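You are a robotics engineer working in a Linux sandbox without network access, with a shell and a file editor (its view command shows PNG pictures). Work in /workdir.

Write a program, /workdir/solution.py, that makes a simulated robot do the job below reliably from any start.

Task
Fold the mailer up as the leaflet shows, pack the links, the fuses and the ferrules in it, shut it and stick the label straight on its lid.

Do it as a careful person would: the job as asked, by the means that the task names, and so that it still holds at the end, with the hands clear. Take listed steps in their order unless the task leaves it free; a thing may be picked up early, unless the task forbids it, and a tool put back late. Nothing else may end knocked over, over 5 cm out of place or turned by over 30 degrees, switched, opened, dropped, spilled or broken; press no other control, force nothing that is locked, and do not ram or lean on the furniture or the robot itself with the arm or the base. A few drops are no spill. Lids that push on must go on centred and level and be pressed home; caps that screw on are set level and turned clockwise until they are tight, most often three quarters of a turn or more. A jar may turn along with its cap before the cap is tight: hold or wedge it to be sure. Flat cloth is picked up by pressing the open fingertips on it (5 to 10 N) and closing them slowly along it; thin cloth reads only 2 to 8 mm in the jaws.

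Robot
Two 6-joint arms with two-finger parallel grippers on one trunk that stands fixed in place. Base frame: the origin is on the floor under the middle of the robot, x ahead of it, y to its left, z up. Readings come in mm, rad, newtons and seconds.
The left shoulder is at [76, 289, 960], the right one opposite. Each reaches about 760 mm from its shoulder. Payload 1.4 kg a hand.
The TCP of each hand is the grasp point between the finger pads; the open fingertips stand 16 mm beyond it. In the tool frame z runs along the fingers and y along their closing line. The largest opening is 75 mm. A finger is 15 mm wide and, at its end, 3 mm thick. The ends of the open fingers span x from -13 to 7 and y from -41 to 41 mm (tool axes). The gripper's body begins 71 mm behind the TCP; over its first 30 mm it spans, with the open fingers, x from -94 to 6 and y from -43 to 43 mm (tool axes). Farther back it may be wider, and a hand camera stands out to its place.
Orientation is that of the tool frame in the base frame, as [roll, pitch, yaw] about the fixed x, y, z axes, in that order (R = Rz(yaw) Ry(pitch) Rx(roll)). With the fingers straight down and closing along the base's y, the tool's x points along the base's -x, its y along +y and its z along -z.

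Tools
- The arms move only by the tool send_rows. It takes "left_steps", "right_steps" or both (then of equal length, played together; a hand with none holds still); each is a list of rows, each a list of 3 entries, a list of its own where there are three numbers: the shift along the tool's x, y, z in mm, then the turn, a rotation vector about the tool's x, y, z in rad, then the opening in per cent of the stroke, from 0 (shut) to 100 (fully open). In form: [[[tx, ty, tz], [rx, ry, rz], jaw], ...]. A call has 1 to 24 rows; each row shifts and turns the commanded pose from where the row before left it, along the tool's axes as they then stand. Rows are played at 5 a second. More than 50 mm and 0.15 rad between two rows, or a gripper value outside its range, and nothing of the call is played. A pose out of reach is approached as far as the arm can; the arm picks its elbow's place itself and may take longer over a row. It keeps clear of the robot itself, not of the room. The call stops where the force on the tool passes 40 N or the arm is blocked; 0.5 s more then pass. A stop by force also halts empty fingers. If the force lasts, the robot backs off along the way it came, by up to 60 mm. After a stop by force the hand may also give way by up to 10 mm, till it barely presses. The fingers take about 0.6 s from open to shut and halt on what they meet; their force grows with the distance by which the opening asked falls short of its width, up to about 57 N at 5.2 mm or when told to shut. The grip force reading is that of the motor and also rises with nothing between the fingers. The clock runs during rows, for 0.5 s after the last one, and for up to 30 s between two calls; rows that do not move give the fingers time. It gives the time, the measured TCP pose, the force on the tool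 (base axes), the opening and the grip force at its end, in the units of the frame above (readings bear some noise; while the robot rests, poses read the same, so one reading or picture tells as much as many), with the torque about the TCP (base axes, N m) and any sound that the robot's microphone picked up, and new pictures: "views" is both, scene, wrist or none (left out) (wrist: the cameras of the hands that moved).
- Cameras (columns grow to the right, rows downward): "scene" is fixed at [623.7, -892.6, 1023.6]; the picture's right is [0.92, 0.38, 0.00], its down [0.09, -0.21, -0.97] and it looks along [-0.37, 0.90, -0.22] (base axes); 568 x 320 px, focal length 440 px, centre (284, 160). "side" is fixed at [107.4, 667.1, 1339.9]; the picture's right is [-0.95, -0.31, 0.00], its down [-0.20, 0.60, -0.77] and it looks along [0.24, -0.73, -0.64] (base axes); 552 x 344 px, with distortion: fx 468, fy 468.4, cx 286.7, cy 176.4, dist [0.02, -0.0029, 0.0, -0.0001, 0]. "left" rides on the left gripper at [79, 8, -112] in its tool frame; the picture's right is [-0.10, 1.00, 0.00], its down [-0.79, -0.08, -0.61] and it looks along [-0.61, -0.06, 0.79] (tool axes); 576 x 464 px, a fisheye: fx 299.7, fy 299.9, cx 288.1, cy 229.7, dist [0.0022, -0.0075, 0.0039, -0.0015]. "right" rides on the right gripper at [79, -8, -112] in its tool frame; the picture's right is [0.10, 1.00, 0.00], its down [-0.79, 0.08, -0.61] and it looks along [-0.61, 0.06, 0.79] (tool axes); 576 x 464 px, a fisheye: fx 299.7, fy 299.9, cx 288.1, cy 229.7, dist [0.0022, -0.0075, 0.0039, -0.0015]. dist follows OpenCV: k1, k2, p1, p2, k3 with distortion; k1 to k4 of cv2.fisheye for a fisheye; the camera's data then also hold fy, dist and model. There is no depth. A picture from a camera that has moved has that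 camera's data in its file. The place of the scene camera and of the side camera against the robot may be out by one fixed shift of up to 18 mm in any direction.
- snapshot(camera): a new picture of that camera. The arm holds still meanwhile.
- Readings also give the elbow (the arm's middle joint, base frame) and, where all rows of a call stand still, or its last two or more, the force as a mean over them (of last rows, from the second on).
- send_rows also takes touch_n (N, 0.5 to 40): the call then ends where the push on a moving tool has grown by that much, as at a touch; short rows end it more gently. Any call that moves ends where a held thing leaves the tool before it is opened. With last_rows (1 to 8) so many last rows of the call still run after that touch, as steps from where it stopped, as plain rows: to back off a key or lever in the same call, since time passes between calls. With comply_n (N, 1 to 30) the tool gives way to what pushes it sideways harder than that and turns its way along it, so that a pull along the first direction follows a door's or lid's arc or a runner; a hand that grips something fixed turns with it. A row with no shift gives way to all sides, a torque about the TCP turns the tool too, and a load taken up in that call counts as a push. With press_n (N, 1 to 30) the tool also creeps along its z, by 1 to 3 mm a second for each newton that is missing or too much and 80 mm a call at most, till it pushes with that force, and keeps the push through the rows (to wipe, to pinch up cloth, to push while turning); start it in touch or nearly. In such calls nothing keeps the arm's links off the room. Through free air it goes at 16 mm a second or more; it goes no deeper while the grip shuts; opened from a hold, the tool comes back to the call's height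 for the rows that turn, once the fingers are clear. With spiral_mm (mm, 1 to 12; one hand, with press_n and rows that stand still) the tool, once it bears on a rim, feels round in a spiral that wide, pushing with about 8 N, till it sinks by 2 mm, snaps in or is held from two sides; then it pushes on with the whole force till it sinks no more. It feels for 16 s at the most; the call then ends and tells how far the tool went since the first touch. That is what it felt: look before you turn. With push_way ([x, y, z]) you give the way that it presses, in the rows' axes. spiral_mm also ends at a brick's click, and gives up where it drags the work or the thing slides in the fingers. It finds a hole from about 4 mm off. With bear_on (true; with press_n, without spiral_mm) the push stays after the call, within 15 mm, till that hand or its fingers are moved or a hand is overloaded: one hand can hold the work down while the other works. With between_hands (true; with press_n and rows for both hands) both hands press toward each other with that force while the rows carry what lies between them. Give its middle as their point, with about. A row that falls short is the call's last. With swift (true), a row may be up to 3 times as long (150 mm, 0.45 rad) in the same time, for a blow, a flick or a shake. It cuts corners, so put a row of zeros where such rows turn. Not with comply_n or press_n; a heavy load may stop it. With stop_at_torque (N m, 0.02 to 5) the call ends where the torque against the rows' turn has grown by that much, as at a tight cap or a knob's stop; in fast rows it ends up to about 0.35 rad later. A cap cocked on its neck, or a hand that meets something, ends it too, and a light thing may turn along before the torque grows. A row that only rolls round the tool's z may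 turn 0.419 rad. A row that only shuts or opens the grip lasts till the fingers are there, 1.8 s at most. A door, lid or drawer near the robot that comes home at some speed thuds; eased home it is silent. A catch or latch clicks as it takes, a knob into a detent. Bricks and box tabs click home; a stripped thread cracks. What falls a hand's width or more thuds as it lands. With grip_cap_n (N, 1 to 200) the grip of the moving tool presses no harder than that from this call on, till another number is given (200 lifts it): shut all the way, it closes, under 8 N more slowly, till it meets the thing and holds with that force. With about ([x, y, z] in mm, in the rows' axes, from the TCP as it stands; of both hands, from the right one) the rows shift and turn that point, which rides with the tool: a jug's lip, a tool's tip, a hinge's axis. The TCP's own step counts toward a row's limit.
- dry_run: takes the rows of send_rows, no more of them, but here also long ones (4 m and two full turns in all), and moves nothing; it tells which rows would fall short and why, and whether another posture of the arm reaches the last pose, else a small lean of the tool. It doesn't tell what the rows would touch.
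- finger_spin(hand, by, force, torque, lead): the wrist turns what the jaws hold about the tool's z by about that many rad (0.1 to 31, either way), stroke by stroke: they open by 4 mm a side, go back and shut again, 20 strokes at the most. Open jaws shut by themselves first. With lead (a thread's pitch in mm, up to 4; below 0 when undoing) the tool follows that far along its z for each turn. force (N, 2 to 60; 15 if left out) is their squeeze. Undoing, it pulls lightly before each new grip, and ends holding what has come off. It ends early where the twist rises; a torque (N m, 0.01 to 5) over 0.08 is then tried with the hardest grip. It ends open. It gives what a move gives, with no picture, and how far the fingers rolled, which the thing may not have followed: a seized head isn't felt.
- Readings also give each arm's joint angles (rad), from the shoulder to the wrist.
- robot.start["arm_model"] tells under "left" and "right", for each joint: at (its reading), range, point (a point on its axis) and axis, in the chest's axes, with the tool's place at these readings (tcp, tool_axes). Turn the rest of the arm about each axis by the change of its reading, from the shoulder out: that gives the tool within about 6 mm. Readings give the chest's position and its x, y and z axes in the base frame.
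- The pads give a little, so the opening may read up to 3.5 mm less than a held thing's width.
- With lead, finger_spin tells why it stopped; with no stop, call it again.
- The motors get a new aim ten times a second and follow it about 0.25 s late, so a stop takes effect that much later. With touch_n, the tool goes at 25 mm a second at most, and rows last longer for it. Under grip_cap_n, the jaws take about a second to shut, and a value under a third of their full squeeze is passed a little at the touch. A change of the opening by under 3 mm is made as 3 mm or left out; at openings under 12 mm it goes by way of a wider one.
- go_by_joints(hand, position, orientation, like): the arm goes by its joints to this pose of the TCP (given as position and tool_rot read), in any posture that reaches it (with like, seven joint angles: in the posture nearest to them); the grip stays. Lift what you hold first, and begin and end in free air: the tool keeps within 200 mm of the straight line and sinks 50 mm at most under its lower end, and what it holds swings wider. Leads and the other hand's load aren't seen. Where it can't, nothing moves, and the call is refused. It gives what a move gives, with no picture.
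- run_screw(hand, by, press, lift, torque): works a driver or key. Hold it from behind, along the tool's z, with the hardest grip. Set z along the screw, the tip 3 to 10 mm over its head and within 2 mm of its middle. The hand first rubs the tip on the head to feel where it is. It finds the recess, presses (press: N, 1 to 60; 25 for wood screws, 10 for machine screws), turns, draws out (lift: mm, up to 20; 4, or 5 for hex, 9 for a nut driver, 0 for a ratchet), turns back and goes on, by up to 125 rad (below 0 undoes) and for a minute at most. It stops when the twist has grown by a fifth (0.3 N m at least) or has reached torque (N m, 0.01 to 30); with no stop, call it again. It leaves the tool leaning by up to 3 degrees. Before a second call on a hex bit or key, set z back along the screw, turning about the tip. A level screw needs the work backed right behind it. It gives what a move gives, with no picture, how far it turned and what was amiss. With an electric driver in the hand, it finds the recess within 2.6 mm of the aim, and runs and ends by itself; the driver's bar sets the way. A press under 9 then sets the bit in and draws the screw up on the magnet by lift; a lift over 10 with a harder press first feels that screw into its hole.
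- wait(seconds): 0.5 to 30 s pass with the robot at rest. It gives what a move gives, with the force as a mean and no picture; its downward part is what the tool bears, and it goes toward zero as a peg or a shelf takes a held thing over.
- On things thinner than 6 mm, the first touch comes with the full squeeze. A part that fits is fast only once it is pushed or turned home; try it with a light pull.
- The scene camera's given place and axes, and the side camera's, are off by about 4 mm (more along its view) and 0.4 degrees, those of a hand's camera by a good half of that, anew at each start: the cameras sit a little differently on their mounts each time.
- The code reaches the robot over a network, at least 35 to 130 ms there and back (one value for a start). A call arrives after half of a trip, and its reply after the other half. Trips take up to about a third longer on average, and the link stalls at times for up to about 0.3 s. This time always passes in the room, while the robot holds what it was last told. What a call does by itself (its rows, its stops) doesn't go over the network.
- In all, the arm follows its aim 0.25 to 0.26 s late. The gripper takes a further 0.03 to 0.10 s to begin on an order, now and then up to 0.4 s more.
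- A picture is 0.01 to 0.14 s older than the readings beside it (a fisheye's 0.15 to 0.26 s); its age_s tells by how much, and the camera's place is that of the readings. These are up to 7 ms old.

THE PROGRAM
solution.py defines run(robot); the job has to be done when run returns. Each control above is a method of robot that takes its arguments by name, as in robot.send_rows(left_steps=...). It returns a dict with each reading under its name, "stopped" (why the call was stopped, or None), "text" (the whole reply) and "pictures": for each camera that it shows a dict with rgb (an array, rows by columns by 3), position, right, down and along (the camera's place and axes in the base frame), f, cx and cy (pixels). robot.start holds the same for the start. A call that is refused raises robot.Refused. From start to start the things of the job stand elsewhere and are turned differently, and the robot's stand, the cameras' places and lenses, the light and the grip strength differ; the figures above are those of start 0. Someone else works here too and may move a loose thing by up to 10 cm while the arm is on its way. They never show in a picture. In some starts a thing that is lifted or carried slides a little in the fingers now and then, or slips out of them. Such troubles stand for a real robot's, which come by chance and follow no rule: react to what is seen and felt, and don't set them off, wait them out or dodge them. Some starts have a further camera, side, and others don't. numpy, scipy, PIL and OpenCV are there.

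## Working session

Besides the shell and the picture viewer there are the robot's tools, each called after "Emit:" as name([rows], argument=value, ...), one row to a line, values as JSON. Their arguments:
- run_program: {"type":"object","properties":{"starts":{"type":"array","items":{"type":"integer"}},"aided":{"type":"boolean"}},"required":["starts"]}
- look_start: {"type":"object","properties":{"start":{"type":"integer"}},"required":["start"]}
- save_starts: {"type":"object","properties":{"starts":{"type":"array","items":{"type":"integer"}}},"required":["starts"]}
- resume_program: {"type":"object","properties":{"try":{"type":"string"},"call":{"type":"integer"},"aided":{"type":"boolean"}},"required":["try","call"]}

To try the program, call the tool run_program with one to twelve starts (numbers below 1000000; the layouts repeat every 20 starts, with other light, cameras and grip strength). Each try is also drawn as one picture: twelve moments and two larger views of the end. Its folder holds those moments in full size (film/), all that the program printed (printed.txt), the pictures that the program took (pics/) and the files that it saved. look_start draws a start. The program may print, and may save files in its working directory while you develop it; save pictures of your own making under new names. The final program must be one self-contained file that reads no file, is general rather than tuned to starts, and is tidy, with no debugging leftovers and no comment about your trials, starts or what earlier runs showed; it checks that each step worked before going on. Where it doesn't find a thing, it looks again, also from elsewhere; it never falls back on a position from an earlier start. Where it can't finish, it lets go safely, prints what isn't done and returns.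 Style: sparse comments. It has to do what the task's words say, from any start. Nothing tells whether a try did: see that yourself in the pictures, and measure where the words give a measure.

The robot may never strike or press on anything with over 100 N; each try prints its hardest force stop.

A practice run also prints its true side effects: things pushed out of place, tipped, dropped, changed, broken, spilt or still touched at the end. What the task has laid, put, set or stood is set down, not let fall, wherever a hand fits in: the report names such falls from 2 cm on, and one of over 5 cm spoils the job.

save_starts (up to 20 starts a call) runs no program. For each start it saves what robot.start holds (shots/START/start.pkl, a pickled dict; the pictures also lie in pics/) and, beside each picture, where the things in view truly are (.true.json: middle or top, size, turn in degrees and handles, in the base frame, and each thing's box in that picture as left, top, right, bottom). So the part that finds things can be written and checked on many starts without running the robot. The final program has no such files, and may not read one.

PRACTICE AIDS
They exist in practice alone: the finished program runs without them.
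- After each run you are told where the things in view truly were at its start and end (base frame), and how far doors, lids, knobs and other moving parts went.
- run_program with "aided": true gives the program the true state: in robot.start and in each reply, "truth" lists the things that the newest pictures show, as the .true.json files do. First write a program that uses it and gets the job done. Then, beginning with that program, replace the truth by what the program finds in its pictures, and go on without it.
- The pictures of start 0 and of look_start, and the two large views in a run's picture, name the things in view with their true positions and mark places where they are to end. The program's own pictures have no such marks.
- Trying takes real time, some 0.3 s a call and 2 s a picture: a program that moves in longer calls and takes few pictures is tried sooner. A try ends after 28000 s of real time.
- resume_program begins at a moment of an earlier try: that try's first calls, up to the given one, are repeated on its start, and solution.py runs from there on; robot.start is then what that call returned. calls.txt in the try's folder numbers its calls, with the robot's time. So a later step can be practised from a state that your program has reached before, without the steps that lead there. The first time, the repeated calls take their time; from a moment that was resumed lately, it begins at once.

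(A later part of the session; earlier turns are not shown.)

```bash
cd /workdir && cat src/c_card.py src/d_sight.py
```

```text
# -------------------------------------------------------------- the mailer
# Its frame lies in the middle of the bottom: u toward the lid, v to the left. Lengths are mm, angles degrees.

TABLE = 720.0
HALF_CARD = 1.4


class Panel(NamedTuple):
    parent: str
    hinge: tuple
    axis: tuple
    outline: list


def rect(u0, u1, v0, v1):
    return [(u0, v0), (u1, v0), (u1, v1), (u0, v1)]


def mailer_panels():
    ear = [(54.5, 79.9), (57, 127), (104, 127), (119, 103), (120.5, 79.9)]
    wing = [(125.5, 72), (127, 85), (131, 95), (142, 111), (155, 124), (167, 134), (194, 134), (216, 72)]
    inner = [(-48.3, 161.1), (48.3, 161.1), (45.5, 230), (-45.5, 230)]
    tuck = [(222.4, 68), (268, 66.5), (281, 61), (287, 47)]
    panels = {
        'bottom': Panel('', (0, 0), (0, 0), rect(-51.5, 51.5, -83.1, 83.1)),
        'front wall': Panel('bottom', (-51.5, 0), (0, 1), rect(-122.4, -51.5, -79.9, 79.9)),
        'back wall': Panel('bottom', (51.5, 0), (0, -1), rect(51.5, 122.4, -79.9, 79.9)),
        'lid': Panel('back wall', (122.4, 0), (0, -1), rect(122.4, 222.4, -72, 72)),
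        'tuck flap': Panel('lid', (222.4, 0), (0, -1), tuck + [(u, -v) for u, v in reversed(tuck)])}
    for hand, s in SIDE.items():
        for name, parent, hinge, outline in (
                ('front ear', 'front wall', 79.9, [(-u, v) for u, v in ear]),
                ('back ear', 'back wall', 79.9, ear),
                ('lid wing', 'lid', 72, wing),
                ('outer wall', 'bottom', 83.1, rect(-52.8, 52.8, 83.1, 154.2)),
                ('wall top', hand + ' outer wall', 154.2, rect(-48.5, 48.5, 154.2, 161.1)),
                ('inner wall', hand + ' wall top', 161.1, inner)):
            panels[f'{hand} {name}'] = Panel(parent, (0, s * hinge), (s, 0), [(u, s * v) for u, v in outline])
    return panels


PANELS = mailer_panels()


def panel_frames(angles):
    """Where each panel's flat coordinates lie in the mailer's frame."""
    frames = {'': np.eye(4)}
    for name, panel in PANELS.items():
        turn = screw(np.r_[panel.hinge, 0.0], np.r_[panel.axis, 0.0], math.radians(angles.get(name, 0)))
        frames[name] = frames[panel.parent] @ turn
    return frames


def forth(a):
    """Straight up at 0, toward the front at 90."""
    return np.array([-sind(a), 0, cosd(a)])


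class Hand:
    """One arm's moves in the mailer's frame, mirrored so that v points to that arm's side."""

    def __init__(self, job, name):
        self.job, self.name = job, name
        self.arm = job.arms[name]
        self.mirror = np.array([1, SIDE[name], 1])

    @property
    def other(self):
        return self.job.hands[OTHER[self.name]]

    @property
    def aim(self):
        return self.arm.aim

    def vector(self, p):
        return self.job.box[:3, :3] @ (self.mirror * p)

    def local(self, p=(0, 0, 0)):
        return apply(inv(self.job.box) @ self.arm.tip(), p) * self.mirror

    def place(self, way):
        return apply(inv(self.job.box), way.T[:3, 3]) * self.mirror

    def way(self, p, back=0, out=0, cam=180, jaw=0, pad=0, force=(0, 0, 0), step=25):
        """Tips at p, the hand leaning back and outward, its camera toward cam; pad 1 or -1 puts one finger at p."""
        m = self.mirror
        R = axes(-m * (-tand(back), tand(out), 1), m * (cosd(cam), sind(cam), 0))
        across = R[:, 1] * np.sign(R[:, 1] @ (m * (-1, 1, 0)))
        return Way(self.job.box @ pose(m * p - pad * jaw / 2 * across, R), jaw, np.r_[self.vector(force), 0, 0, 0], step)

    def shifted(self, way, shift, step=20):
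        return way.moved(self.vector(shift), step)

    def turned(self, way, point, axis, angle):
        box, m = self.job.box, self.mirror
        turn = screw(m * np.array(point, float), m * np.array(axis) * m[1], math.radians(angle))
        return way.but(T=box @ turn @ inv(box) @ way.T)

    def flap(self, hinge, toward, along=0, **usual):
        """Ways at angle a, radius r and height n about a crease, pushing round it and pressing toward it."""
        flat_way = np.r_[toward, 0.0]

        def at(a, r, n=0, push=0, press=0, along=along, **changes):
            radial, ahead = flat_way * cosd(a) + UP * sind(a), UP * cosd(a) - flat_way * sind(a)
            p = np.r_[hinge, 0.0] + radial * r + ahead * n + along * abs(flat_way[[1, 0, 2]])
            return self.way(p, force=ahead * push - radial * press, **{**usual, **changes})
        return at

    def move(self, *ways, **options):
        self.job.move({self.name: list(ways)}, **options)

    def reach(self, *ways, **options):
        self.move(*ways, free=True, **options)


# ------------------------------------------------------------------ seeing

def corners(*spans):
    return np.stack(np.meshgrid(*[np.linspace(a, b, 3) for a, b in spans]), -1).reshape(-1, 3)


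def grid(xs, ys, z=0.0):
    return np.stack(np.meshgrid(np.arange(*xs), np.arange(*ys), [float(z)]), -1).reshape(-1, 3)


def gripper_parts(width):
    """Convex parts of a gripper in its tool frame."""
    profile = ((16, 3, -5), (0, 6, -14), (-14, 9, -24), (-34, 17, -42), (-52, 25, -66), (-62, 25, -94))
    parts = [np.vstack([corners((x, 6), (s * width / 2, s * (width / 2 + y)), (z, z)) for z, y, x in profile[k:k + 4]])
             for s in (1, -1) for k in (0, 2)]
    return parts + [corners((-94, 8), (-46, 46), (-95, -58)), corners((-94, -60), (-62, 62), (-95, -70)),
                    corners((-76, -12), (-32, 32), (-210, -95)), corners((-20, 96), (-20, 20), (-130, -106))]


class View:
    """A hand camera's picture, with the joint angles it was taken at."""

    def __init__(self, arm, picture, arms):
        self.arm, self.lens = arm, picture
        self.q = inverse(arm.hand, camera_pose(picture) @ inv(arm.mount))[0] - arm.slack()
        self.jitter = np.zeros(6)
        self.rgb = cv2.GaussianBlur(picture['rgb'].astype(np.float32), (0, 0), 0.7)
        self.free = self.room_before_grippers(arms)
        if arm.white is None:
            arm.white = self.table_colour()
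        self.rgb /= arm.white
        self.light = self.rgb.mean(2)
        self.tint = self.rgb[..., 0] - self.rgb[..., 2]
        self.brown = self.tint / (3 * self.light + 12)

    def joints(self):
        return self.q + self.arm.bias(self.q) + self.jitter

    def camera(self):
        return forward(self.arm.hand, self.joints()) @ self.arm.mount @ twist(self.arm.error[12:])

    def pixels(self, P):
        """Projects points that are given in the camera's frame."""
        lens = self.lens
        r = np.hypot(P[..., 0], P[..., 1]) + 1e-9
        a = np.minimum(np.arctan2(r, P[..., 2]), 1.5)
        scale = a * np.polyval(np.r_[lens['dist'][::-1], 1], a * a) / r
        return P[..., :2] * scale[..., None] * (lens['f'], lens['fy']) + (lens['cx'], lens['cy'])

    def room_before_grippers(self, arms):
        """For each pixel, how far the view is free of both grippers and of the lens's rim."""
        rows, columns = np.indices(self.rgb.shape[:2])
        radius = np.hypot(columns - self.lens['cx'], rows - self.lens['cy'])
        free = np.where(radius < 1.02 * self.lens['f'], 1e4, 0).astype(np.float32)
        for arm in arms:
            into = inv(self.camera()) @ arm.tip() @ TO_TCP
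            for part in gripper_parts(arm.width)[:-1 if arm is self.arm else None]:
                P = apply(into, part)
                P = P[P[:, 2] > 0]
                if len(P):
                    hull = cv2.convexHull(self.pixels(P).astype(np.int32))
                    free = np.minimum(free, cv2.fillConvexPoly(free.copy(), hull, float(norm(P, axis=1).min())))
        return cv2.erode(free, np.ones((9, 9), np.uint8), borderValue=0)

    def table_colour(self):
        """The table is the least brown of what lies in its plane."""
        at = self.pixels(apply(inv(self.camera()), grid((280, 620, 8), (-420, 420, 8), TABLE)))
        colours = self.rgb[tuple(at[self.at(self.free, at) > 1e3].astype(int).T[::-1])]
        colours = colours[np.argsort(colours[:, 0] / (colours[:, 2] + 1))]
        colour = np.median(colours[len(colours) // 8:len(colours) * 3 // 8], 0)
        return colour / colour.mean()

    @staticmethod
    def at(image, p):
        return map_coordinates(image, (p[..., 1], p[..., 0]), order=1)

    def cardness(self, p):
        return np.clip((self.at(self.brown, p) - 0.045) / 0.04, 0, 1)


CREASES = list(PANELS)[1:]


def carried_by(name):
    return [] if name == 'bottom' else [name] + carried_by(PANELS[name].parent)


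CARRIES = np.array([[crease in carried_by(name) for crease in CREASES] for name in PANELS])


def side_lines(outline):
    """Each side's start, its step to the next corner and its outward normal."""
    P = np.array(outline, float)
    D = np.roll(P, -1, 0) - P
    N = D[:, ::-1] * (1, -1) / norm(D, axis=1)[:, None]
    return P, D, N * np.sign(np.sum((P - P.mean(0)) * N, 1))[:, None]


def outline_samples(step=6):
    """Points round every panel: panel, the crease that they lie on (or -1), place and outward normal."""
    samples = []
    for index, (name, panel) in enumerate(PANELS.items()):
        for start, side, normal in zip(*side_lines(panel.outline)):
            count = int(norm(side) / step)
            for p in start + np.outer((np.arange(count) + 0.5) / max(count, 1), side):
                on = [k for k, crease in enumerate(CREASES) if name in (crease, PANELS[crease].parent)
                      and abs((p - PANELS[crease].hinge) @ PANELS[crease].axis[::-1]) < 0.1]
                notch_or_tab = not on and (abs(p[1]) < 15 and p[0] < 0 or abs(p[0]) < 14 and abs(p[1]) > 220)
                if not notch_or_tab:
                    samples.append((index, on[0] if on else -1, np.r_[p, 0], np.r_[normal, 0]))
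    return [np.array(column) for column in zip(*samples)]


def face_samples(step=16):
    P = grid((-116, 290, step), (-224, 230, step))
    inside = [(index, p) for index, (N, reach) in enumerate(FENCES) for p in P[(P[:, :2] @ N.T < reach - 3).all(1)]]
    return [np.array(column) for column in zip(*inside)]


FENCES = [(N, np.sum(P * N, 1)) for P, _, N in (side_lines(panel.outline) for panel in PANELS.values())]
EDGE_PANEL, EDGE_CREASE, EDGE_AT, EDGE_OUT = outline_samples()
FACE_PANEL, FACE_AT = face_samples()


def each(frames, P, point=1):
    return np.einsum('nij,nj->ni', frames[:, :3, :3], P) + point * frames[:, :3, 3]


def first_card(frames, eye, rays):
    """How far each ray goes before it meets a panel."""
    nearest = np.full(len(rays), np.inf)
    for frame, (N, reach) in zip(frames, FENCES):
        start, way = apply(inv(frame), eye), rays @ frame[:3, :3]
        far = -start[2] / (way[:, 2] + 1e-12)
        hit = (far > 0) & ((start[:2] + far[:, None] * way[:, :2]) @ N.T < reach).all(1)
        nearest[hit] = np.minimum(nearest, far)[hit]
    return nearest


def turn_about(points, ways):
    return np.hstack([np.cross(points, ways), ways])


class Edges:
    """The card's edges as one view should show them, and how each moves with every unknown."""

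    def __init__(self, view, frames, angles, only=None):
        self.view = view
        camera = view.camera()
        eye, into = camera[:3, 3], inv(camera)
        keep = np.r_[abs(angles) > 30, True][EDGE_CREASE] & (True if only is None else CARRIES[EDGE_PANEL, only])
        panel = EDGE_PANEL[keep]
        P, out, face = each(frames[panel], EDGE_AT[keep]), each(frames[panel], EDGE_OUT[keep], 0), frames[panel, :3, 2]
        along = np.cross(out, face)
        aside = np.cross(P - eye, along)
        slant = norm(aside, axis=1) / norm(P - eye, axis=1)
        aside *= (np.sign(np.sum(aside * out, 1)) / norm(aside, axis=1))[:, None]
        P = P + face * HALF_CARD * np.sign(np.sum(face * aside, 1))[:, None]
        rays = P + 2.5 * aside - eye
        far = norm(rays, axis=1)
        behind = first_card(frames, eye, rays / far[:, None])
        Q = apply(into, P)
        at = view.pixels(Q)
        seen = (behind > far - 4) & (slant > 0.3) & (view.at(view.free, at) > far)
        self.panel, self.far, self.inner, self.at = panel[seen], far[seen], np.isfinite(behind[seen]), at[seen]
        P, Q, along, aside = P[seen], Q[seen], along[seen], aside[seen]
        slopes = np.stack([view.pixels(Q + 0.1 * way) - self.at for way in camera[:3, :3]], 2) * 10
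        normal = np.einsum('nij,nj->ni', slopes, along)[:, ::-1] * (1, -1)
        pull = np.einsum('ni,nij->nj', normal, slopes)
        scale = (np.sign(np.sum(pull * aside, 1)) / norm(normal, axis=1))[:, None]
        self.normal, pull = normal * scale, pull * scale
        self.per_mm = norm(pull, axis=1)
        self.wrench = np.hstack([pull, np.cross(P, pull)])

    def match(self, spread):
        """Looks across each edge, spread pixels wide: gives where it lies and how well it shows."""
        view = self.view
        reach = int(min(2.2 * spread.max(initial=1), 36)) + 4
        steps = np.arange(-reach, reach + 1.0)
        line = self.at[:, None] + steps[:, None] * self.normal[:, None]
        light, tint, card = view.at(view.light, line), view.at(view.tint, line), view.cardness(line)
        free = view.at(view.free, line) > self.far[:, None]
        change = np.hypot(light[:, 2:] - light[:, :-2], tint[:, 2:] - tint[:, :-2]) / (light[:, 1:-1] + 10)
        before, here, after = change[:, 1:-3], change[:, 2:-2], change[:, 3:-1]
        inside = np.maximum(card[:, :-6], card[:, 2:-4])
        outside = np.where(self.inner[:, None], card[:, 6:], 1 - card[:, 6:])
        shown = np.clip((here - 0.04) / 0.1, 0, 1) * inside * outside * free[:, 3:-3] * (here >= np.maximum(before, after))
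        shown *= np.exp(-0.5 * (steps[3:-3] / spread[:, None]) ** 2)
        best = (np.arange(len(line)), (shown * (1 + np.minimum(here, 0.5))).argmax(1))
        fine = 0.5 * (before - after)[best] / np.minimum((before - 2 * here + after)[best], -1e-6)
        self.bare = 1 - card[:, :reach + 1].max(1)
        return steps[3:-3][best[1]] + np.clip(fine, -0.5, 0.5), shown[best]


class Sight:
    """Fits the mailer's place, its creases' angles and both arms' errors to pictures."""

    ARM_DOUBT = np.r_[[0.045] * 6, [0.014] * 6, [1.6] * 3, [0.003] * 3]
    ARM_DRIFT = np.r_[[0.0012] * 6, [0.0] * 12]
    JITTER = np.array([1.5, 1.5, 2, 2, 2, 4]) * 1e-3

    def __init__(self, arms):
        self.arms = list(arms)
        self.place = np.zeros(3)
        self.angles = np.zeros(len(CREASES))
        self.arm_errors = np.zeros(36)
        self.arm_doubt = np.diag(np.tile(self.ARM_DOUBT, 2) ** 2)

    def box(self):
        return flat(*self.place[:2], TABLE + HALF_CARD, self.place[2])

    def frames(self):
        frames = panel_frames(dict(zip(CREASES, self.angles)))
        return self.box() @ np.array([frames[name] for name in PANELS])

    def slopes(self, edges, frames):
        """Pixels across each edge for a change of the place, the creases, the view's arm and its joints."""
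        view = edges.view
        hinges = np.array([np.r_[PANELS[name].hinge, 0] for name in CREASES])
        ways = np.array([np.r_[PANELS[name].axis, 0] for name in CREASES])
        creases = turn_about(each(frames[1:], hinges), each(frames[1:], ways, 0)) * math.radians(1)
        place = np.vstack([np.eye(2, 6), turn_about(self.box()[:3, 3], UP)])
        camera = view.camera()
        mount = np.vstack([np.hstack([camera[:3, :3].T, np.zeros((3, 3))]), turn_about(camera[:3, 3], camera[:3, :3].T)])
        joints = -edges.wrench @ turn_about(*chain(view.arm.hand, view.joints())[1:]).T
        arm = np.hstack([joints, joints * (view.q - JOINT_MIDDLE), -edges.wrench @ mount.T])
        arms = [arm * (other is view.arm) for other in self.arms]
        return np.hstack([edges.wrench @ place.T, edges.wrench @ creases.T * CARRIES[edges.panel], *arms]), joints

    def state(self, views):
        return np.hstack([self.place, self.angles] + [arm.error for arm in self.arms] + [view.jitter for view in views])

    def restore(self, views, state):
        self.place, self.angles, *rest = np.split(state.copy(), np.cumsum([3, len(CREASES), 18, 18] + [6] * len(views)))
        for arm, error in zip(self.arms, rest):
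            arm.error = error
        for view, jitter in zip(views, rest[2:]):
            view.jitter = jitter

    def refine(self, views, spread, rounds=7):
        """Gauss-Newton from the present state toward the edges, which are sought in ever narrower bands."""
        doubt = block_diag(np.diag(spread ** 2), self.arm_doubt, *[np.diag(self.JITTER ** 2)] * len(views))
        known, mean = np.linalg.inv(doubt), self.state(views)
        mean[len(spread):] = np.r_[self.arm_errors, np.zeros(6 * len(views))]
        for turn in range(rounds):
            frames, state = self.frames(), self.state(views)
            slopes, misses, trust, bands = [], [], [], []
            for k, view in enumerate(views):
                edges = Edges(view, frames, self.angles)
                J, joints = self.slopes(edges, frames)
                J = np.hstack([J] + [joints * (k == n) for n in range(len(views))])
                noise = np.hypot(0.5, np.where(edges.inner, 1.3, 0.5) * edges.per_mm)
                band = np.hypot(1.5 * noise, np.sqrt(np.sum(J @ doubt * J, 1)) * 1.5 * 0.6 ** turn)
                miss, shown = edges.match(band)
                slopes.append(J / noise[:, None])
                misses.append(miss / noise)
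                trust.append(np.minimum(2 * shown, 1) / 6)
                bands.append(np.maximum(band / noise / 3, 1.2))
            J, miss, trust, band = map(np.concatenate, (slopes, misses, trust, bands))
            step = np.zeros(len(state))
            for _ in range(4):
                weight = trust / band ** 2 / (1 + ((miss - J @ step) / band) ** 2)
                total = known + J.T @ (J * weight[:, None])
                step = np.linalg.solve(total, J.T @ (weight * miss) + known @ (mean - state))
            self.restore(views, state + step)
        self.doubt = np.linalg.inv(total)

    def settle(self):
        """What the last fit told about the arms is kept for the next."""
        arms = slice(3 + len(CREASES), 39 + len(CREASES))
        self.arm_errors = np.hstack([arm.error for arm in self.arms])
        self.arm_doubt = self.doubt[arms, arms] + np.diag(np.tile(self.ARM_DRIFT, 2) ** 2)

    def support(self, views, only=None, turn=0.0):
        """How well the edges show, or only those that one crease carries, give or take a turn of it."""
        frames, total, count = self.frames(), 0.0, 0
        for view in views:
            edges = Edges(view, frames, self.angles, only)
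            play = abs(self.slopes(edges, frames)[0][:, 3 + only]) * turn if turn else 0
            shown = edges.match(np.hypot(np.hypot(1, 1.2 * edges.per_mm), play))[1]
            total += np.sum(shown - np.where(edges.inner, 0.25, 0.4) - edges.bare)
            count += len(shown)
        return total, count

    def swing(self, views, crease):
        """Tries a crease's whole range; tells by how much the best angle beats those far from it."""
        tried = np.arange(-42 if 'ear' in CREASES[crease] else -6, 125, 3.0)
        scores = -0.03 * abs(tried - self.angles[crease])
        for k, self.angles[crease] in enumerate(tried):
            scores[k] += self.support(views, crease, 1.5)[0]
        self.angles[crease] = tried[scores.argmax()]
        return scores.max() - scores[abs(tried - self.angles[crease]) > 13].max()

    def track(self, views, expected, slid):
        """Follows the mailer; the creases in expected may stand anywhere, the others about as before."""
        moved = [CREASES.index(name) for name in expected]
        self.angles[moved] = list(expected.values())
        spread = np.r_[slid, slid, slid / 170, np.where(abs(self.angles) > 4, 3.0, 1.0)]
        if moved:
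            spread[3:][moved] = 20
            self.refine(views, spread, 5)
            self.angles[moved] = list(expected.values())
            self.margins = {CREASES[crease]: self.swing(views, crease) for crease in moved}
            spread[3:][moved] = 4
        self.refine(views, spread)

    def shift(self, views, far, turn):
        """Tries places all round for the one where most of the card's faces fall on brown."""
        P = apply(inv(self.box()), each(self.frames()[FACE_PANEL], FACE_AT))
        for step in (14, 5):
            shifts = grid((-far, far + 1, step), (-far, far + 1, step))[:, None]
            tried = []
            for yaw in self.place[2] + np.radians(np.arange(-turn, turn + 0.1, step / 2)):
                moved = apply(flat(*self.place[:2], TABLE + HALF_CARD, yaw), P) + shifts
                score = sum(self.brownness(view, moved).sum(1) for view in views)
                tried.append((score.max(), *(self.place[:2] + shifts[score.argmax(), 0, :2]), yaw))
            self.place, far, turn = np.array(max(tried)[1:]), 15, 7.5

    @staticmethod
    def brownness(view, P):
        """1 where a point falls on brown, -1 where it falls on something else, 0 where it is hidden."""
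        Q = apply(inv(view.camera()), P)
        at = view.pixels(Q)
        return (2 * view.cardness(at) - 1) * (view.at(view.free, at) > norm(Q, axis=-1))


CARTON = np.array([76.0, 46.0, 16.0])
CARTON_TOP = TABLE + 25
PRINTED = 27.0
COLOURS = {'links': 2, 'fuses': 0, 'ferrules': 1}
LABEL = np.array([75.0, 55.0])
FEEDER_TOP = TABLE + 75


def tone_at(view, tone, P):
    Q = apply(inv(view.camera()), P)
    at = view.pixels(Q)
    return np.where(view.at(view.free, at) > norm(Q, axis=-1), view.at(tone, at), 0.4)


def find_patch(view, tone, size, top, thick=0):
    """The pose of the level rectangle in which the tone is high, and how clearly it shows (up to 1)."""
    def border(grow):
        P = corners(*[(-half, half) for half in np.array(size) / 2 + grow], (0, 0))[[0, 6, 24, 18]]
        return np.vstack([np.linspace(a, b, 7, endpoint=False) for a, b in zip(P, np.roll(P, 1, 0))])
    inside, ring = np.vstack([border(-2), border(-5), border(-11)]), np.vstack([border(2), border(6)])

    def best(places, yaws):
        tried = []
        for yaw in yaws:
            within, around = (places[:, None] + P @ rot(UP * yaw).T for P in (inside, ring))
            outside = np.minimum(tone_at(view, tone, around), tone_at(view, tone, around - UP * thick))
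            score = tone_at(view, tone, within).mean(1) - outside.mean(1)
            tried.append((score.max(), *places[score.argmax()], yaw))
        return max(tried)
    places = grid((240, 720, 7), (-600, 600, 7), top)
    places = places[tone_at(view, tone, places) > 0.7]
    if not len(places):
        return None, 0
    score, *place, yaw = best(places[::len(places) // 1500 + 1], np.radians(np.arange(-90, 90, 15)))
    for step in (3, 1.2, 0.5):
        span = (-3 * step, 3.1 * step, step)
        score, *place, yaw = best(grid(span, span) + place, yaw + np.radians(np.arange(*span)))
    return flat(*place, wrap(2 * yaw) / 2), score


def without_print(tone):
    return cv2.GaussianBlur(cv2.morphologyEx(tone.astype(np.float32), cv2.MORPH_CLOSE, np.ones((7, 7))), (0, 0), 1)


def colour_tone(view, name):
    own, others = view.rgb[..., COLOURS[name]], np.delete(view.rgb, COLOURS[name], 2).max(2)
    return without_print(np.clip(((own - others) / (own + others + 15) - (0.22 if name == 'fuses' else 0.04)) / 0.12, 0, 1))


def find_carton(view, name, top=CARTON_TOP):
    """A carton's top is printed in its colour but for a white strip along one side."""
    patch, score = find_patch(view, colour_tone(view, name), (CARTON[0], PRINTED), top, CARTON[2])
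    if patch is None:
        return None, 0
    strips = [apply(patch, grid((-30, 31, 6), (18, 30, 3)) * (1, side, 1)) for side in (1, -1)]
    brown = [tone_at(view, abs(view.brown) * 4, strip).mean() - tone_at(view, view.light / 400, strip).mean() for strip in strips]
    return patch @ pose((0, np.sign(brown[1] - brown[0]) * (CARTON[1] - PRINTED) / 2, -CARTON[2] / 2)), score


def find_label(view, top=FEEDER_TOP):
    white = view.rgb.min(2)
    return find_patch(view, without_print(np.clip((white / np.percentile(white, 99.7) - 0.4) / 0.4, 0, 1)), LABEL, top)


def find_thing(view, name):
    return find_label(view) if name == 'label' else find_carton(view, name)
```

```bash
cd /workdir && cat src/e_fold.py
```

```text
# ----------------------------------------------------------------- holding

def hold(hand, u, v, back=0, out=40, cam=90, jaw=0, press=20):
    """Presses the card on the table."""
    def at(z, **changes):
        return hand.way((u, v, z), back, out, cam, jaw, **changes)
    hand.reach(at(60), at(22))
    hand.move(at(12), at(0, step=4), at(1, force=(0, 0, -press)))


def let_go(hand, up=60):
    way = hand.aim
    hand.reach(way.but(load=NO_LOAD), way.moved(UP * up))


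def grip_front_wall(hand, press=20):
    def at(jaw, **changes):
        return hand.way((-51.5, 32, 51), 0, 48, 90, jaw, **changes)
    hand.reach(hand.way((-50, 130, 140), 5, 40, 100, 44), at(44).drawn_back(55))
    hand.move(at(44, step=10), at(0), at(0), at(0), grip_cap_n=200)
    if hand.arm.width > 6:
        raise Trouble('the front wall is not between the fingers')
    hand.move(at(0, force=(0, 0, -press)))


def free_front_wall(hand):
    way = hand.aim.but(load=NO_LOAD)
    hand.move(way, way.but(jaw=40), way.but(jaw=44))
    hand.reach(hand.aim.drawn_back(60), rest(hand))


def rest(hand):
    return hand.way((-20, 190, 150), 10, 30, 120)


def drag(job, goal, u, v, back, out):
    """Both hands press on the card and slide it to the goal."""
    def ways(z, **changes):
        return {name: hand.way((u, v, z), back, out, 180, **changes) for name, hand in job.hands.items()}

    def there():
        off = gap(job.box, goal)
        return norm(off[:2]) < 7 and abs(off[5]) < math.radians(2.5)
    if there():
        return
    job.approach(lambda: together(ways(100), ways(45)))
    job.move(together(ways(12), ways(0, step=4), ways(1.4, force=(0, 0, -7))))
    for _ in range(4):
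        slides = {name: (job.aim(name), goal @ inv(job.box) @ job.aim(name).T) for name in HANDS}
        shifts = {name: end[:3, 3] - way.T[:3, 3] for name, (way, end) in slides.items()}
        rows = max(map(norm, shifts.values())) / 9
        paths = {}
        for name, (way, end) in slides.items():
            pulling = way.pushing(shifts[name] / max(norm(shifts[name]), 8) * 3.5)
            paths[name] = [pulling, pulling.but(T=end, step=max(norm(shifts[name]), 1) / rows), way.but(T=end)]
        job.move(paths)
        job.look(slid=25)
        if there():
            break
    job.move({name: [job.aim(name).but(load=NO_LOAD), job.aim(name).moved(UP * 70)] for name in HANDS}, free=True)
    job.look()


def together(*stages):
    return {name: [stage[name] for stage in stages] for name in HANDS}


# ------------------------------------------------------ front and back wall

def pin(hand, hinge, toward, length, to=60, press=9, follow=0.5, **lean):
    """Raises a flat panel by pushing on its far edge toward its crease."""
    holder, key, r = hand.other, 'out' if toward[1] else 'back', length + 2
    at, held = hand.flap(hinge, toward, **lean), holder.aim

    def arc(a, press, radius=r, n=-1.4, push=1.5, step=7):
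        return at(a, radius, n, push, press, step=step, **{key: lean.get(key, 0) + follow * max(a - 8, 0)})
    hand.reach(at(0, r + 12, 30), at(0, r + 12, 14))
    hand.move(at(0, r + 12, 4, step=10), at(0, r + 12, -2.4, step=2.5), at(0, r + 12, -1.4, -6))
    hand.job.move({hand.name: [at(0, r + 1, -1.4, -5.5, 3, step=2.5)] + [at(0, r, -1.4, -5.5, press * f) for f in (0.6, 0.8, 1)],
                   holder.name: [held] * 4 + [held.pushing(hand.vector(np.r_[toward, 0]) * 3.5)]})
    rising = zip(np.linspace(10, to, 4)[1:], (press, press * 0.8, press * 0.6))
    hand.move(arc(0, press, push=0), arc(10, press, step=5), *[arc(a, p) for a, p in rising])
    hand.job.move({hand.name: [arc(to, 0), arc(to, 0, length + 25, 10, 0, 10)], holder.name: [held]})


def hold_side(hand):
    hold(hand, -5, 155, out=44, jaw=68, press=30)


def take_ear(hand):
    """Raises the back ear and takes it as a handle."""
    job, holder, ear = hand.job, hand.other, hand.name + ' back ear'
    if job.angles[ear] < 15:
        job.approach(lambda: {hand.name: [hand.way((84, 141, 90), 4, 2)], holder.name: [holder.way((88, 30, 90), 10, 40, 150)]})
        hold(holder, 88, 30, 10, 40, 150)
        for _ in range(3):
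            pin(hand, (84, 79.9), (0, 1), 47, to=50, back=4, out=2)
            job.look({ear: 22})
            if job.angles[ear] > 14:
                break
        let_go(holder)
        job.need(ear, 14)
    if job.angles['front wall'] < 12:
        hold(holder, -73, 60, -5, 36, 102, press=18)
    else:
        hold_side(holder)
    at = hand.flap((92, 79.9), (0, 1), out=45, back=-24, step=8, jaw=40, pad=1)
    hand.reach(at(0, 62, 45, step=20), at(0, 62, 20))
    hand.move(at(0, 60, 3), at(0, 44, 2, step=5))
    hand.move(*[at(a, r, -1.4, 1.5) for a, r in ((14, 41), (30, 37), (45, 32), (45, 26))],
              at(45, 26, -1.4, jaw=3), *[at(45, 26, jaw=0)] * 3, grip_cap_n=35)
    return hand.aim.but(T=hand.arm.tip())


def crease_walls(hand):
    """By the ear the card is tipped up round the front crease, and then the back wall round its own."""
    job, holder = hand.job, hand.other
    grip = take_ear(hand)

    def lifted(u, a, push=0.0):
        return hand.turned(grip, (u, 0, 0), (0, -1, 0), a).but(step=12).pushing(hand.vector(forth(a)) * push)
    if job.angles['front wall'] < 12:
        hand.move(*[lifted(-51.5, a, 1.5) for a in (15, 30, 45, 57)])
        job.wait(6)
        hand.move(lifted(-51.5, 42, 0.5), lifted(-51.5, 28))
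        holder.move(holder.aim.but(load=NO_LOAD), holder.shifted(holder.aim, (-10, 25, 50)))
        job.move({hand.name: [lifted(-51.5, 14), grip], holder.name: [holder.way((-60, 140, 80), 0, 45, 95)]})
        job.look({'front wall': 26, hand.name + ' back ear': 42})
        hold_side(holder)
    hand.move(*[lifted(51.5, a, 0.5) for a in (15, 30, 45, 65)])
    job.wait(5)
    down = lifted(51.5, 27)
    hand.move(lifted(51.5, 42, 0.5), down, down.but(jaw=30))
    hand.reach(hand.aim.drawn_back(50), hand.way((120, 185, 150), 20, 55))
    job.look({'back wall': 28, hand.name + ' back ear': 24})


def overfold(hand, at, end):
    """Card springs far back, so a wall is pressed well past upright and kept there a while."""
    hand.move(*[at(a, step=8).pushing(hand.vector((-0.2 * end, 0, -1)) * press) for a, press in ((146, 8.5), (154, 14))])
    hand.job.wait(8)


def raise_back_wall(hand):
    job = hand.job
    flap = hand.flap((51.5, 0), (1, 0), along=48, step=15)

    def at(a, r=57, out=45, push=0, **changes):
        return flap(a, r, -4, push, out=out, back=np.interp(a, (35, 80, 115, 140), (30, 0, 0, -16)), **changes)
    start = job.need('back wall', 15)
    arc = ((45, 183, 64, 1), (65, 174, 64, 1), (80, 155, 60, 1), (100, 130, 50, 1.5), (120, 108, 45, 1.8))
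    hand.reach(at(start + 12, 190, 58, along=125), at(start - 14, 188, 62, along=108))
    hand.move(at(start - 14, 188, 64), at(start, 187, 64, 0.5), *[at(*stage) for stage in arc if stage[0] > start + 5],
              at(130, 80, 45, 2.5, step=8), at(140, 57, 45, 3.6, step=8))
    overfold(hand, at, 1)
    hand.move(at(136, 62), at(118, 100, 50), at(98, 135, 60), at(74, 140, 60))
    hand.reach(at(66, 140, 60, along=160), rest(hand))
    job.look({'back wall': 88, 'left back ear': -20, 'right back ear': -20})


def raise_front_wall(hand):
    """The finger's face takes the wall's raised edge and carries it round."""
    job = hand.job
    start = job.need('front wall', 8)
    flap = hand.flap((-51.5, -35), (-1, 0), cam=90, step=7)
    deep = min(71 * sind(start), 15)
    half = 2 + 0.156 * deep

    def on_edge(a, push=2.5, press=4, away=0, **changes):
        back = np.interp(a, (20, 55), (2, 14))
        w = a + back
        r, n = (71 - deep * sind(w) + half * cosd(w), -1.4 - deep * cosd(w) - half * sind(w)) if w < 99 else (71 - deep, -4)
        return flap(a, r + away, n, push, press * np.clip((69 - w) / 60, 0, 1), back=back, out=np.interp(a, (15, 50), (0, 22)), **changes)

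    def at(a, push=0, step=10):
        return flap(a, 57, -4, push, along=10, back=8, out=25, step=step)
    first = on_edge(start, 0, 0, 10)
    hand.reach(hand.way((-30, 200, 130), 0, 20, 130), hand.way((-110, 150, 110), 2, 0, 90), first.moved(UP * (30 + deep), 25))
    hand.move(first.moved(UP * 5, 10), first.but(step=2.5), on_edge(start, 0, 2, 1, step=2.5),
              *[on_edge(a) for a in (start + 1, 35, 50, 70, 90) if a > start], at(100, 2.7), at(118, 2.8), at(140, 3.4))
    overfold(hand, at, -1)
    hand.move(*[at(a) for a in (140, 120, 100, 80, 70)])
    hand.reach(hand.shifted(at(68), (0, 0, 70)), hand.way((-70, 130, 140), 5, 30, 100), rest(hand))
    job.look({'front wall': 88, 'left front ear': -20, 'right front ear': -20})


# ---------------------------------------------------------------- the sides

# Per ear angle: the hand's lean, the way it leans (0 outward, 90 to the front) and its camera's way.
BACK_EAR = ((0, 28, 50, 75, 100, 125, 155), (46, 48, 51, 51, 46, 40, 38), (2, 22, 35, 47, 58, 76, 88),
            (180, 185, 188, 188, 182, 180, 180))
FRONT_EAR = ((0, 30, 60, 90, 125, 155), (45, 45, 45, 45, 45, 45), (26, 13, 6, 3, -2, -5), (90, 90, 88, 86, 85, 85))


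def behind_flap(hand, hinge, end, angle, r, z, table, push=0, gap=5, step=9):
    """The fingertip behind a flap that swings about an upright crease at the back (end 1) or front (-1)."""
    lean, way, cam = (np.interp(angle, table[0], row) for row in table[1:])
    radial, ahead = np.array([-end * sind(angle), cosd(angle), 0]), np.array([-end * cosd(angle), -sind(angle), 0])
    return hand.way(np.r_[hinge, z] + radial * r - ahead * gap, atand(tand(lean) * sind(way)),
                    atand(tand(lean) * cosd(way)), cam, force=ahead * push, step=step)


def fold_ear(hand, end, low):
    """A wall that nothing holds tips over unless its ear is pushed at the very foot."""
    job = hand.job
    name = f"{hand.name} {'back' if end > 0 else 'front'} ear"

    def at(e, r=31, push=0, gap=5):
        z = np.interp(e, (-5, 10, 40, 90), (8, 4, 4, 7)) if low else 15
        way = behind_flap(hand, (51.5 * end, 79.9), end, e, r, z, BACK_EAR if end > 0 else FRONT_EAR, push, gap)
        return way.pushing(-UP * push * low * np.interp(e, (0, 15, 40, 80), (0, 0.9, 0.9, 0)))
    start = job.angles[name]
    first = at(start, 36, gap=20)
    hand.reach(hand.shifted(first, (0, 50, 65), 25), hand.shifted(first, (0, 32, 20)))
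    arc = ((-12, 36), (0, 36), (20, 36), (40, 35), (60, 33), (80, 31), (100, 30), (120, 30), (138, 30), (152, 30))
    hand.move(hand.shifted(first, (0, 0, 4), 8), *[at(e, r, 2.3) for e, r in arc if e > start - 5])
    job.wait(8)
    hand.reach(at(130), at(100), at(75), hand.shifted(at(75), (0, 30, 10)), hand.shifted(at(75), (0, 60, 70)))
    job.look({name: 92})
    job.need(name, 80, 110)


def trim_back_wall(hand, goal=86.5):
    """Short of upright the ear is in the side wall's way, past upright the wing; a touch on the wing sets it."""
    job = hand.job
    at = hand.flap((51.5, 0), (1, 0), out=58, along=112, step=10)
    beyond = {1: 1.5, -1: 1.5}
    for _ in range(4):
        start = job.angles['back wall']
        if abs(start - goal) <= 2.3:
            return
        way = 1 if start < goal else -1
        gap = -8.5 if way > 0 else 22
        near = at(start - 5 * way, 112, gap - 4 * way)
        clear = [hand.shifted(near, (0, 55, 25)), hand.shifted(near, (-50, 80, 45))]
        hand.reach(*clear[::-1])
        hand.move(near, at(goal + beyond[way] * way, 112, gap, 0.3 * way, step=5))
        hand.reach(near, *clear)
        job.look({'back wall': goal})
        beyond[way] += (goal - job.angles['back wall']) * way
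    job.need('back wall', 82, 90)


def across(a):
    return np.array([0, cosd(a), sind(a)])


def on_inner_wall(outer, top, inner, r):
    """A point on the inner wall's back, r from its crease, and the way to push it on."""
    a = outer + top + inner
    return (0, 83.1, 0) + 71.1 * across(outer) + 6.9 * across(outer + top) + r * across(a) - 1.4 * across(a + 90), across(a + 90)


def stand_side(hand):
    """Lifts the inner wall's edge, gets a finger under it and carries it up and in, the outer wall following."""
    job, side = hand.job, hand.name

    def under(outer, top, inner, depth, lean, back, push=1):
        a = max(outer + top + inner, 99 - lean)
        p = on_inner_wall(outer, top, inner, 69)[0] - depth * across(a) - 2 * across(a + 90)
        return hand.way(p, back, lean, force=across(a + 90) * push, step=8)
    hand.reach(hand.way((-25, 239, 90), 0, 2))
    pin(hand, (-25, 159), (0, 1), 69, to=68, press=11, follow=0.35, out=2)
    job.look({side + ' inner wall': 25})
    raised = job.need(side + ' inner wall', 10, 60)
    depth = min(69 * sind(raised), 20)
    first = under(0, 0, raised, depth, 25, 0, 0)
    hand.move(*[hand.shifted(first, (0, v, z), step) for v, z, step in ((25, 30, 20), (12, 3, 10), (10, -1, 3), (1, -1, 3))])
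    hand.move(under(2, 8, raised + 10, depth, 30, 5), under(12, 10, raised + 15, 22, 32, 15), under(30, 10, raised + 12, 25, 35, 25),
              under(55, 8, raised + 8, 27, 35, 30), under(80, 8, raised + 8, 27, 32, 30), under(92, 10, raised + 10, 27, 30, 30))
    job.look({side + ' outer wall': 85, side + ' wall top': 12, side + ' inner wall': 38})
    job.need(side + ' outer wall', 65)


PALM = (6, 0, -88)


def astride(hand, v, z, jaw, down=0, roll=0, pry=0):
    """The fingers on both sides of the side wall, the palm on its rim, the inner fingertip prying outward."""
    way = hand.turned(hand.way((24, v, z), 43, 0, jaw=jaw, step=5), (0, v, 76), (1, 0, 0), roll)
    return way.pushing(hand.vector((0, -1.5 * (down > 0) - pry, -down)), PALM).pushing(hand.vector((0, pry, 0)))


def roll_side(hand):
    """One finger keeps the outer wall upright while the other rolls the inner wall over and down."""
    def one(a, lean, jaw):
        p, ahead = on_inner_wall(92, 12, a - 104, 42)
        return hand.way(p + (9, 0, 0), 39, lean, 180, jaw, -1, ahead * 2.5, 8)

    def two(a, r, z, u, press=1.5):
        p = (u, 81, 78) + r * across(a) - 1.4 * across(a + 90)
        d = (u, 82, z) - p
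        return hand.way(p, 42, atand(-d[2] / d[1]), 180, min(75, norm(d)), -1, across(a + 90) * 2.3 - (0, press, 0), 7)
    hand.move(one(146, 8, 0), *[one(148, 8, jaw) for jaw in (15, 30, 45, 60, 75)], one(160, 28, 75))
    hand.move(two(170, 42, 60, 14), two(185, 43, 58, 16), two(205, 45, 51, 19), two(232, 45, 40, 22), two(248, 45, 33, 23, 2),
              astride(hand, 78.5, 22, 16, 2), astride(hand, 77.5, 19, 16, 7), astride(hand, 77.5, 19, 16, 7))


def latch_side(hand):
    """The palm presses the rim while the tab is slid over its narrow slot, outward and then back."""
    job = hand.job
    job.heard = ''
    v = hand.local(PALM)[1]

    def sweep(rows, *stages):
        steps = np.vstack([np.linspace(a, b, rows) for a, b in zip(stages, stages[1:])])
        hand.move(*[astride(hand, v, 17, *step) for step in steps])
    for pry, down in ((11, 22), (15, 24), (19, 24)):
        sweep(7, (16, 7, 7, 0), (16, down, 8, 0), (16, down, 10, pry / 2), (16, down, 12, pry))
        if 'click' not in job.heard:
            sweep(7, (16, down, 12, pry), (20, down, 12, 0), (23, 8, 10, 0), (23, down, 10, 0))
        if 'click' in job.heard:
            break
    hand.move(*[astride(hand, v + 2, 16, 26, 25, 3)] * 6, astride(hand, v, 21, 30), astride(hand, v, 32, 44))
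    hand.reach(hand.shifted(astride(hand, 79.7, 32, 44), (-15, 0, 80), 15))
    job.look({hand.name + ' outer wall': 90, hand.name + ' wall top': 85, hand.name + ' inner wall': 95})
    if 'click' not in job.heard:
        raise Trouble(f'the {hand.name} tab did not click home')


def fold_side(hand, first):
    grip_front_wall(hand.other)
    hand.reach(hand.way((20, 200, 130), 5, 40))
    fold_ear(hand, 1, first)
    fold_ear(hand, -1, False)
    if first:
        trim_back_wall(hand)
    hand.reach(hand.way((-10, 210, 130), 5, 20, 135))
    stand_side(hand)
    roll_side(hand)
    latch_side(hand)
    hand.reach(rest(hand))
    free_front_wall(hand.other)
```

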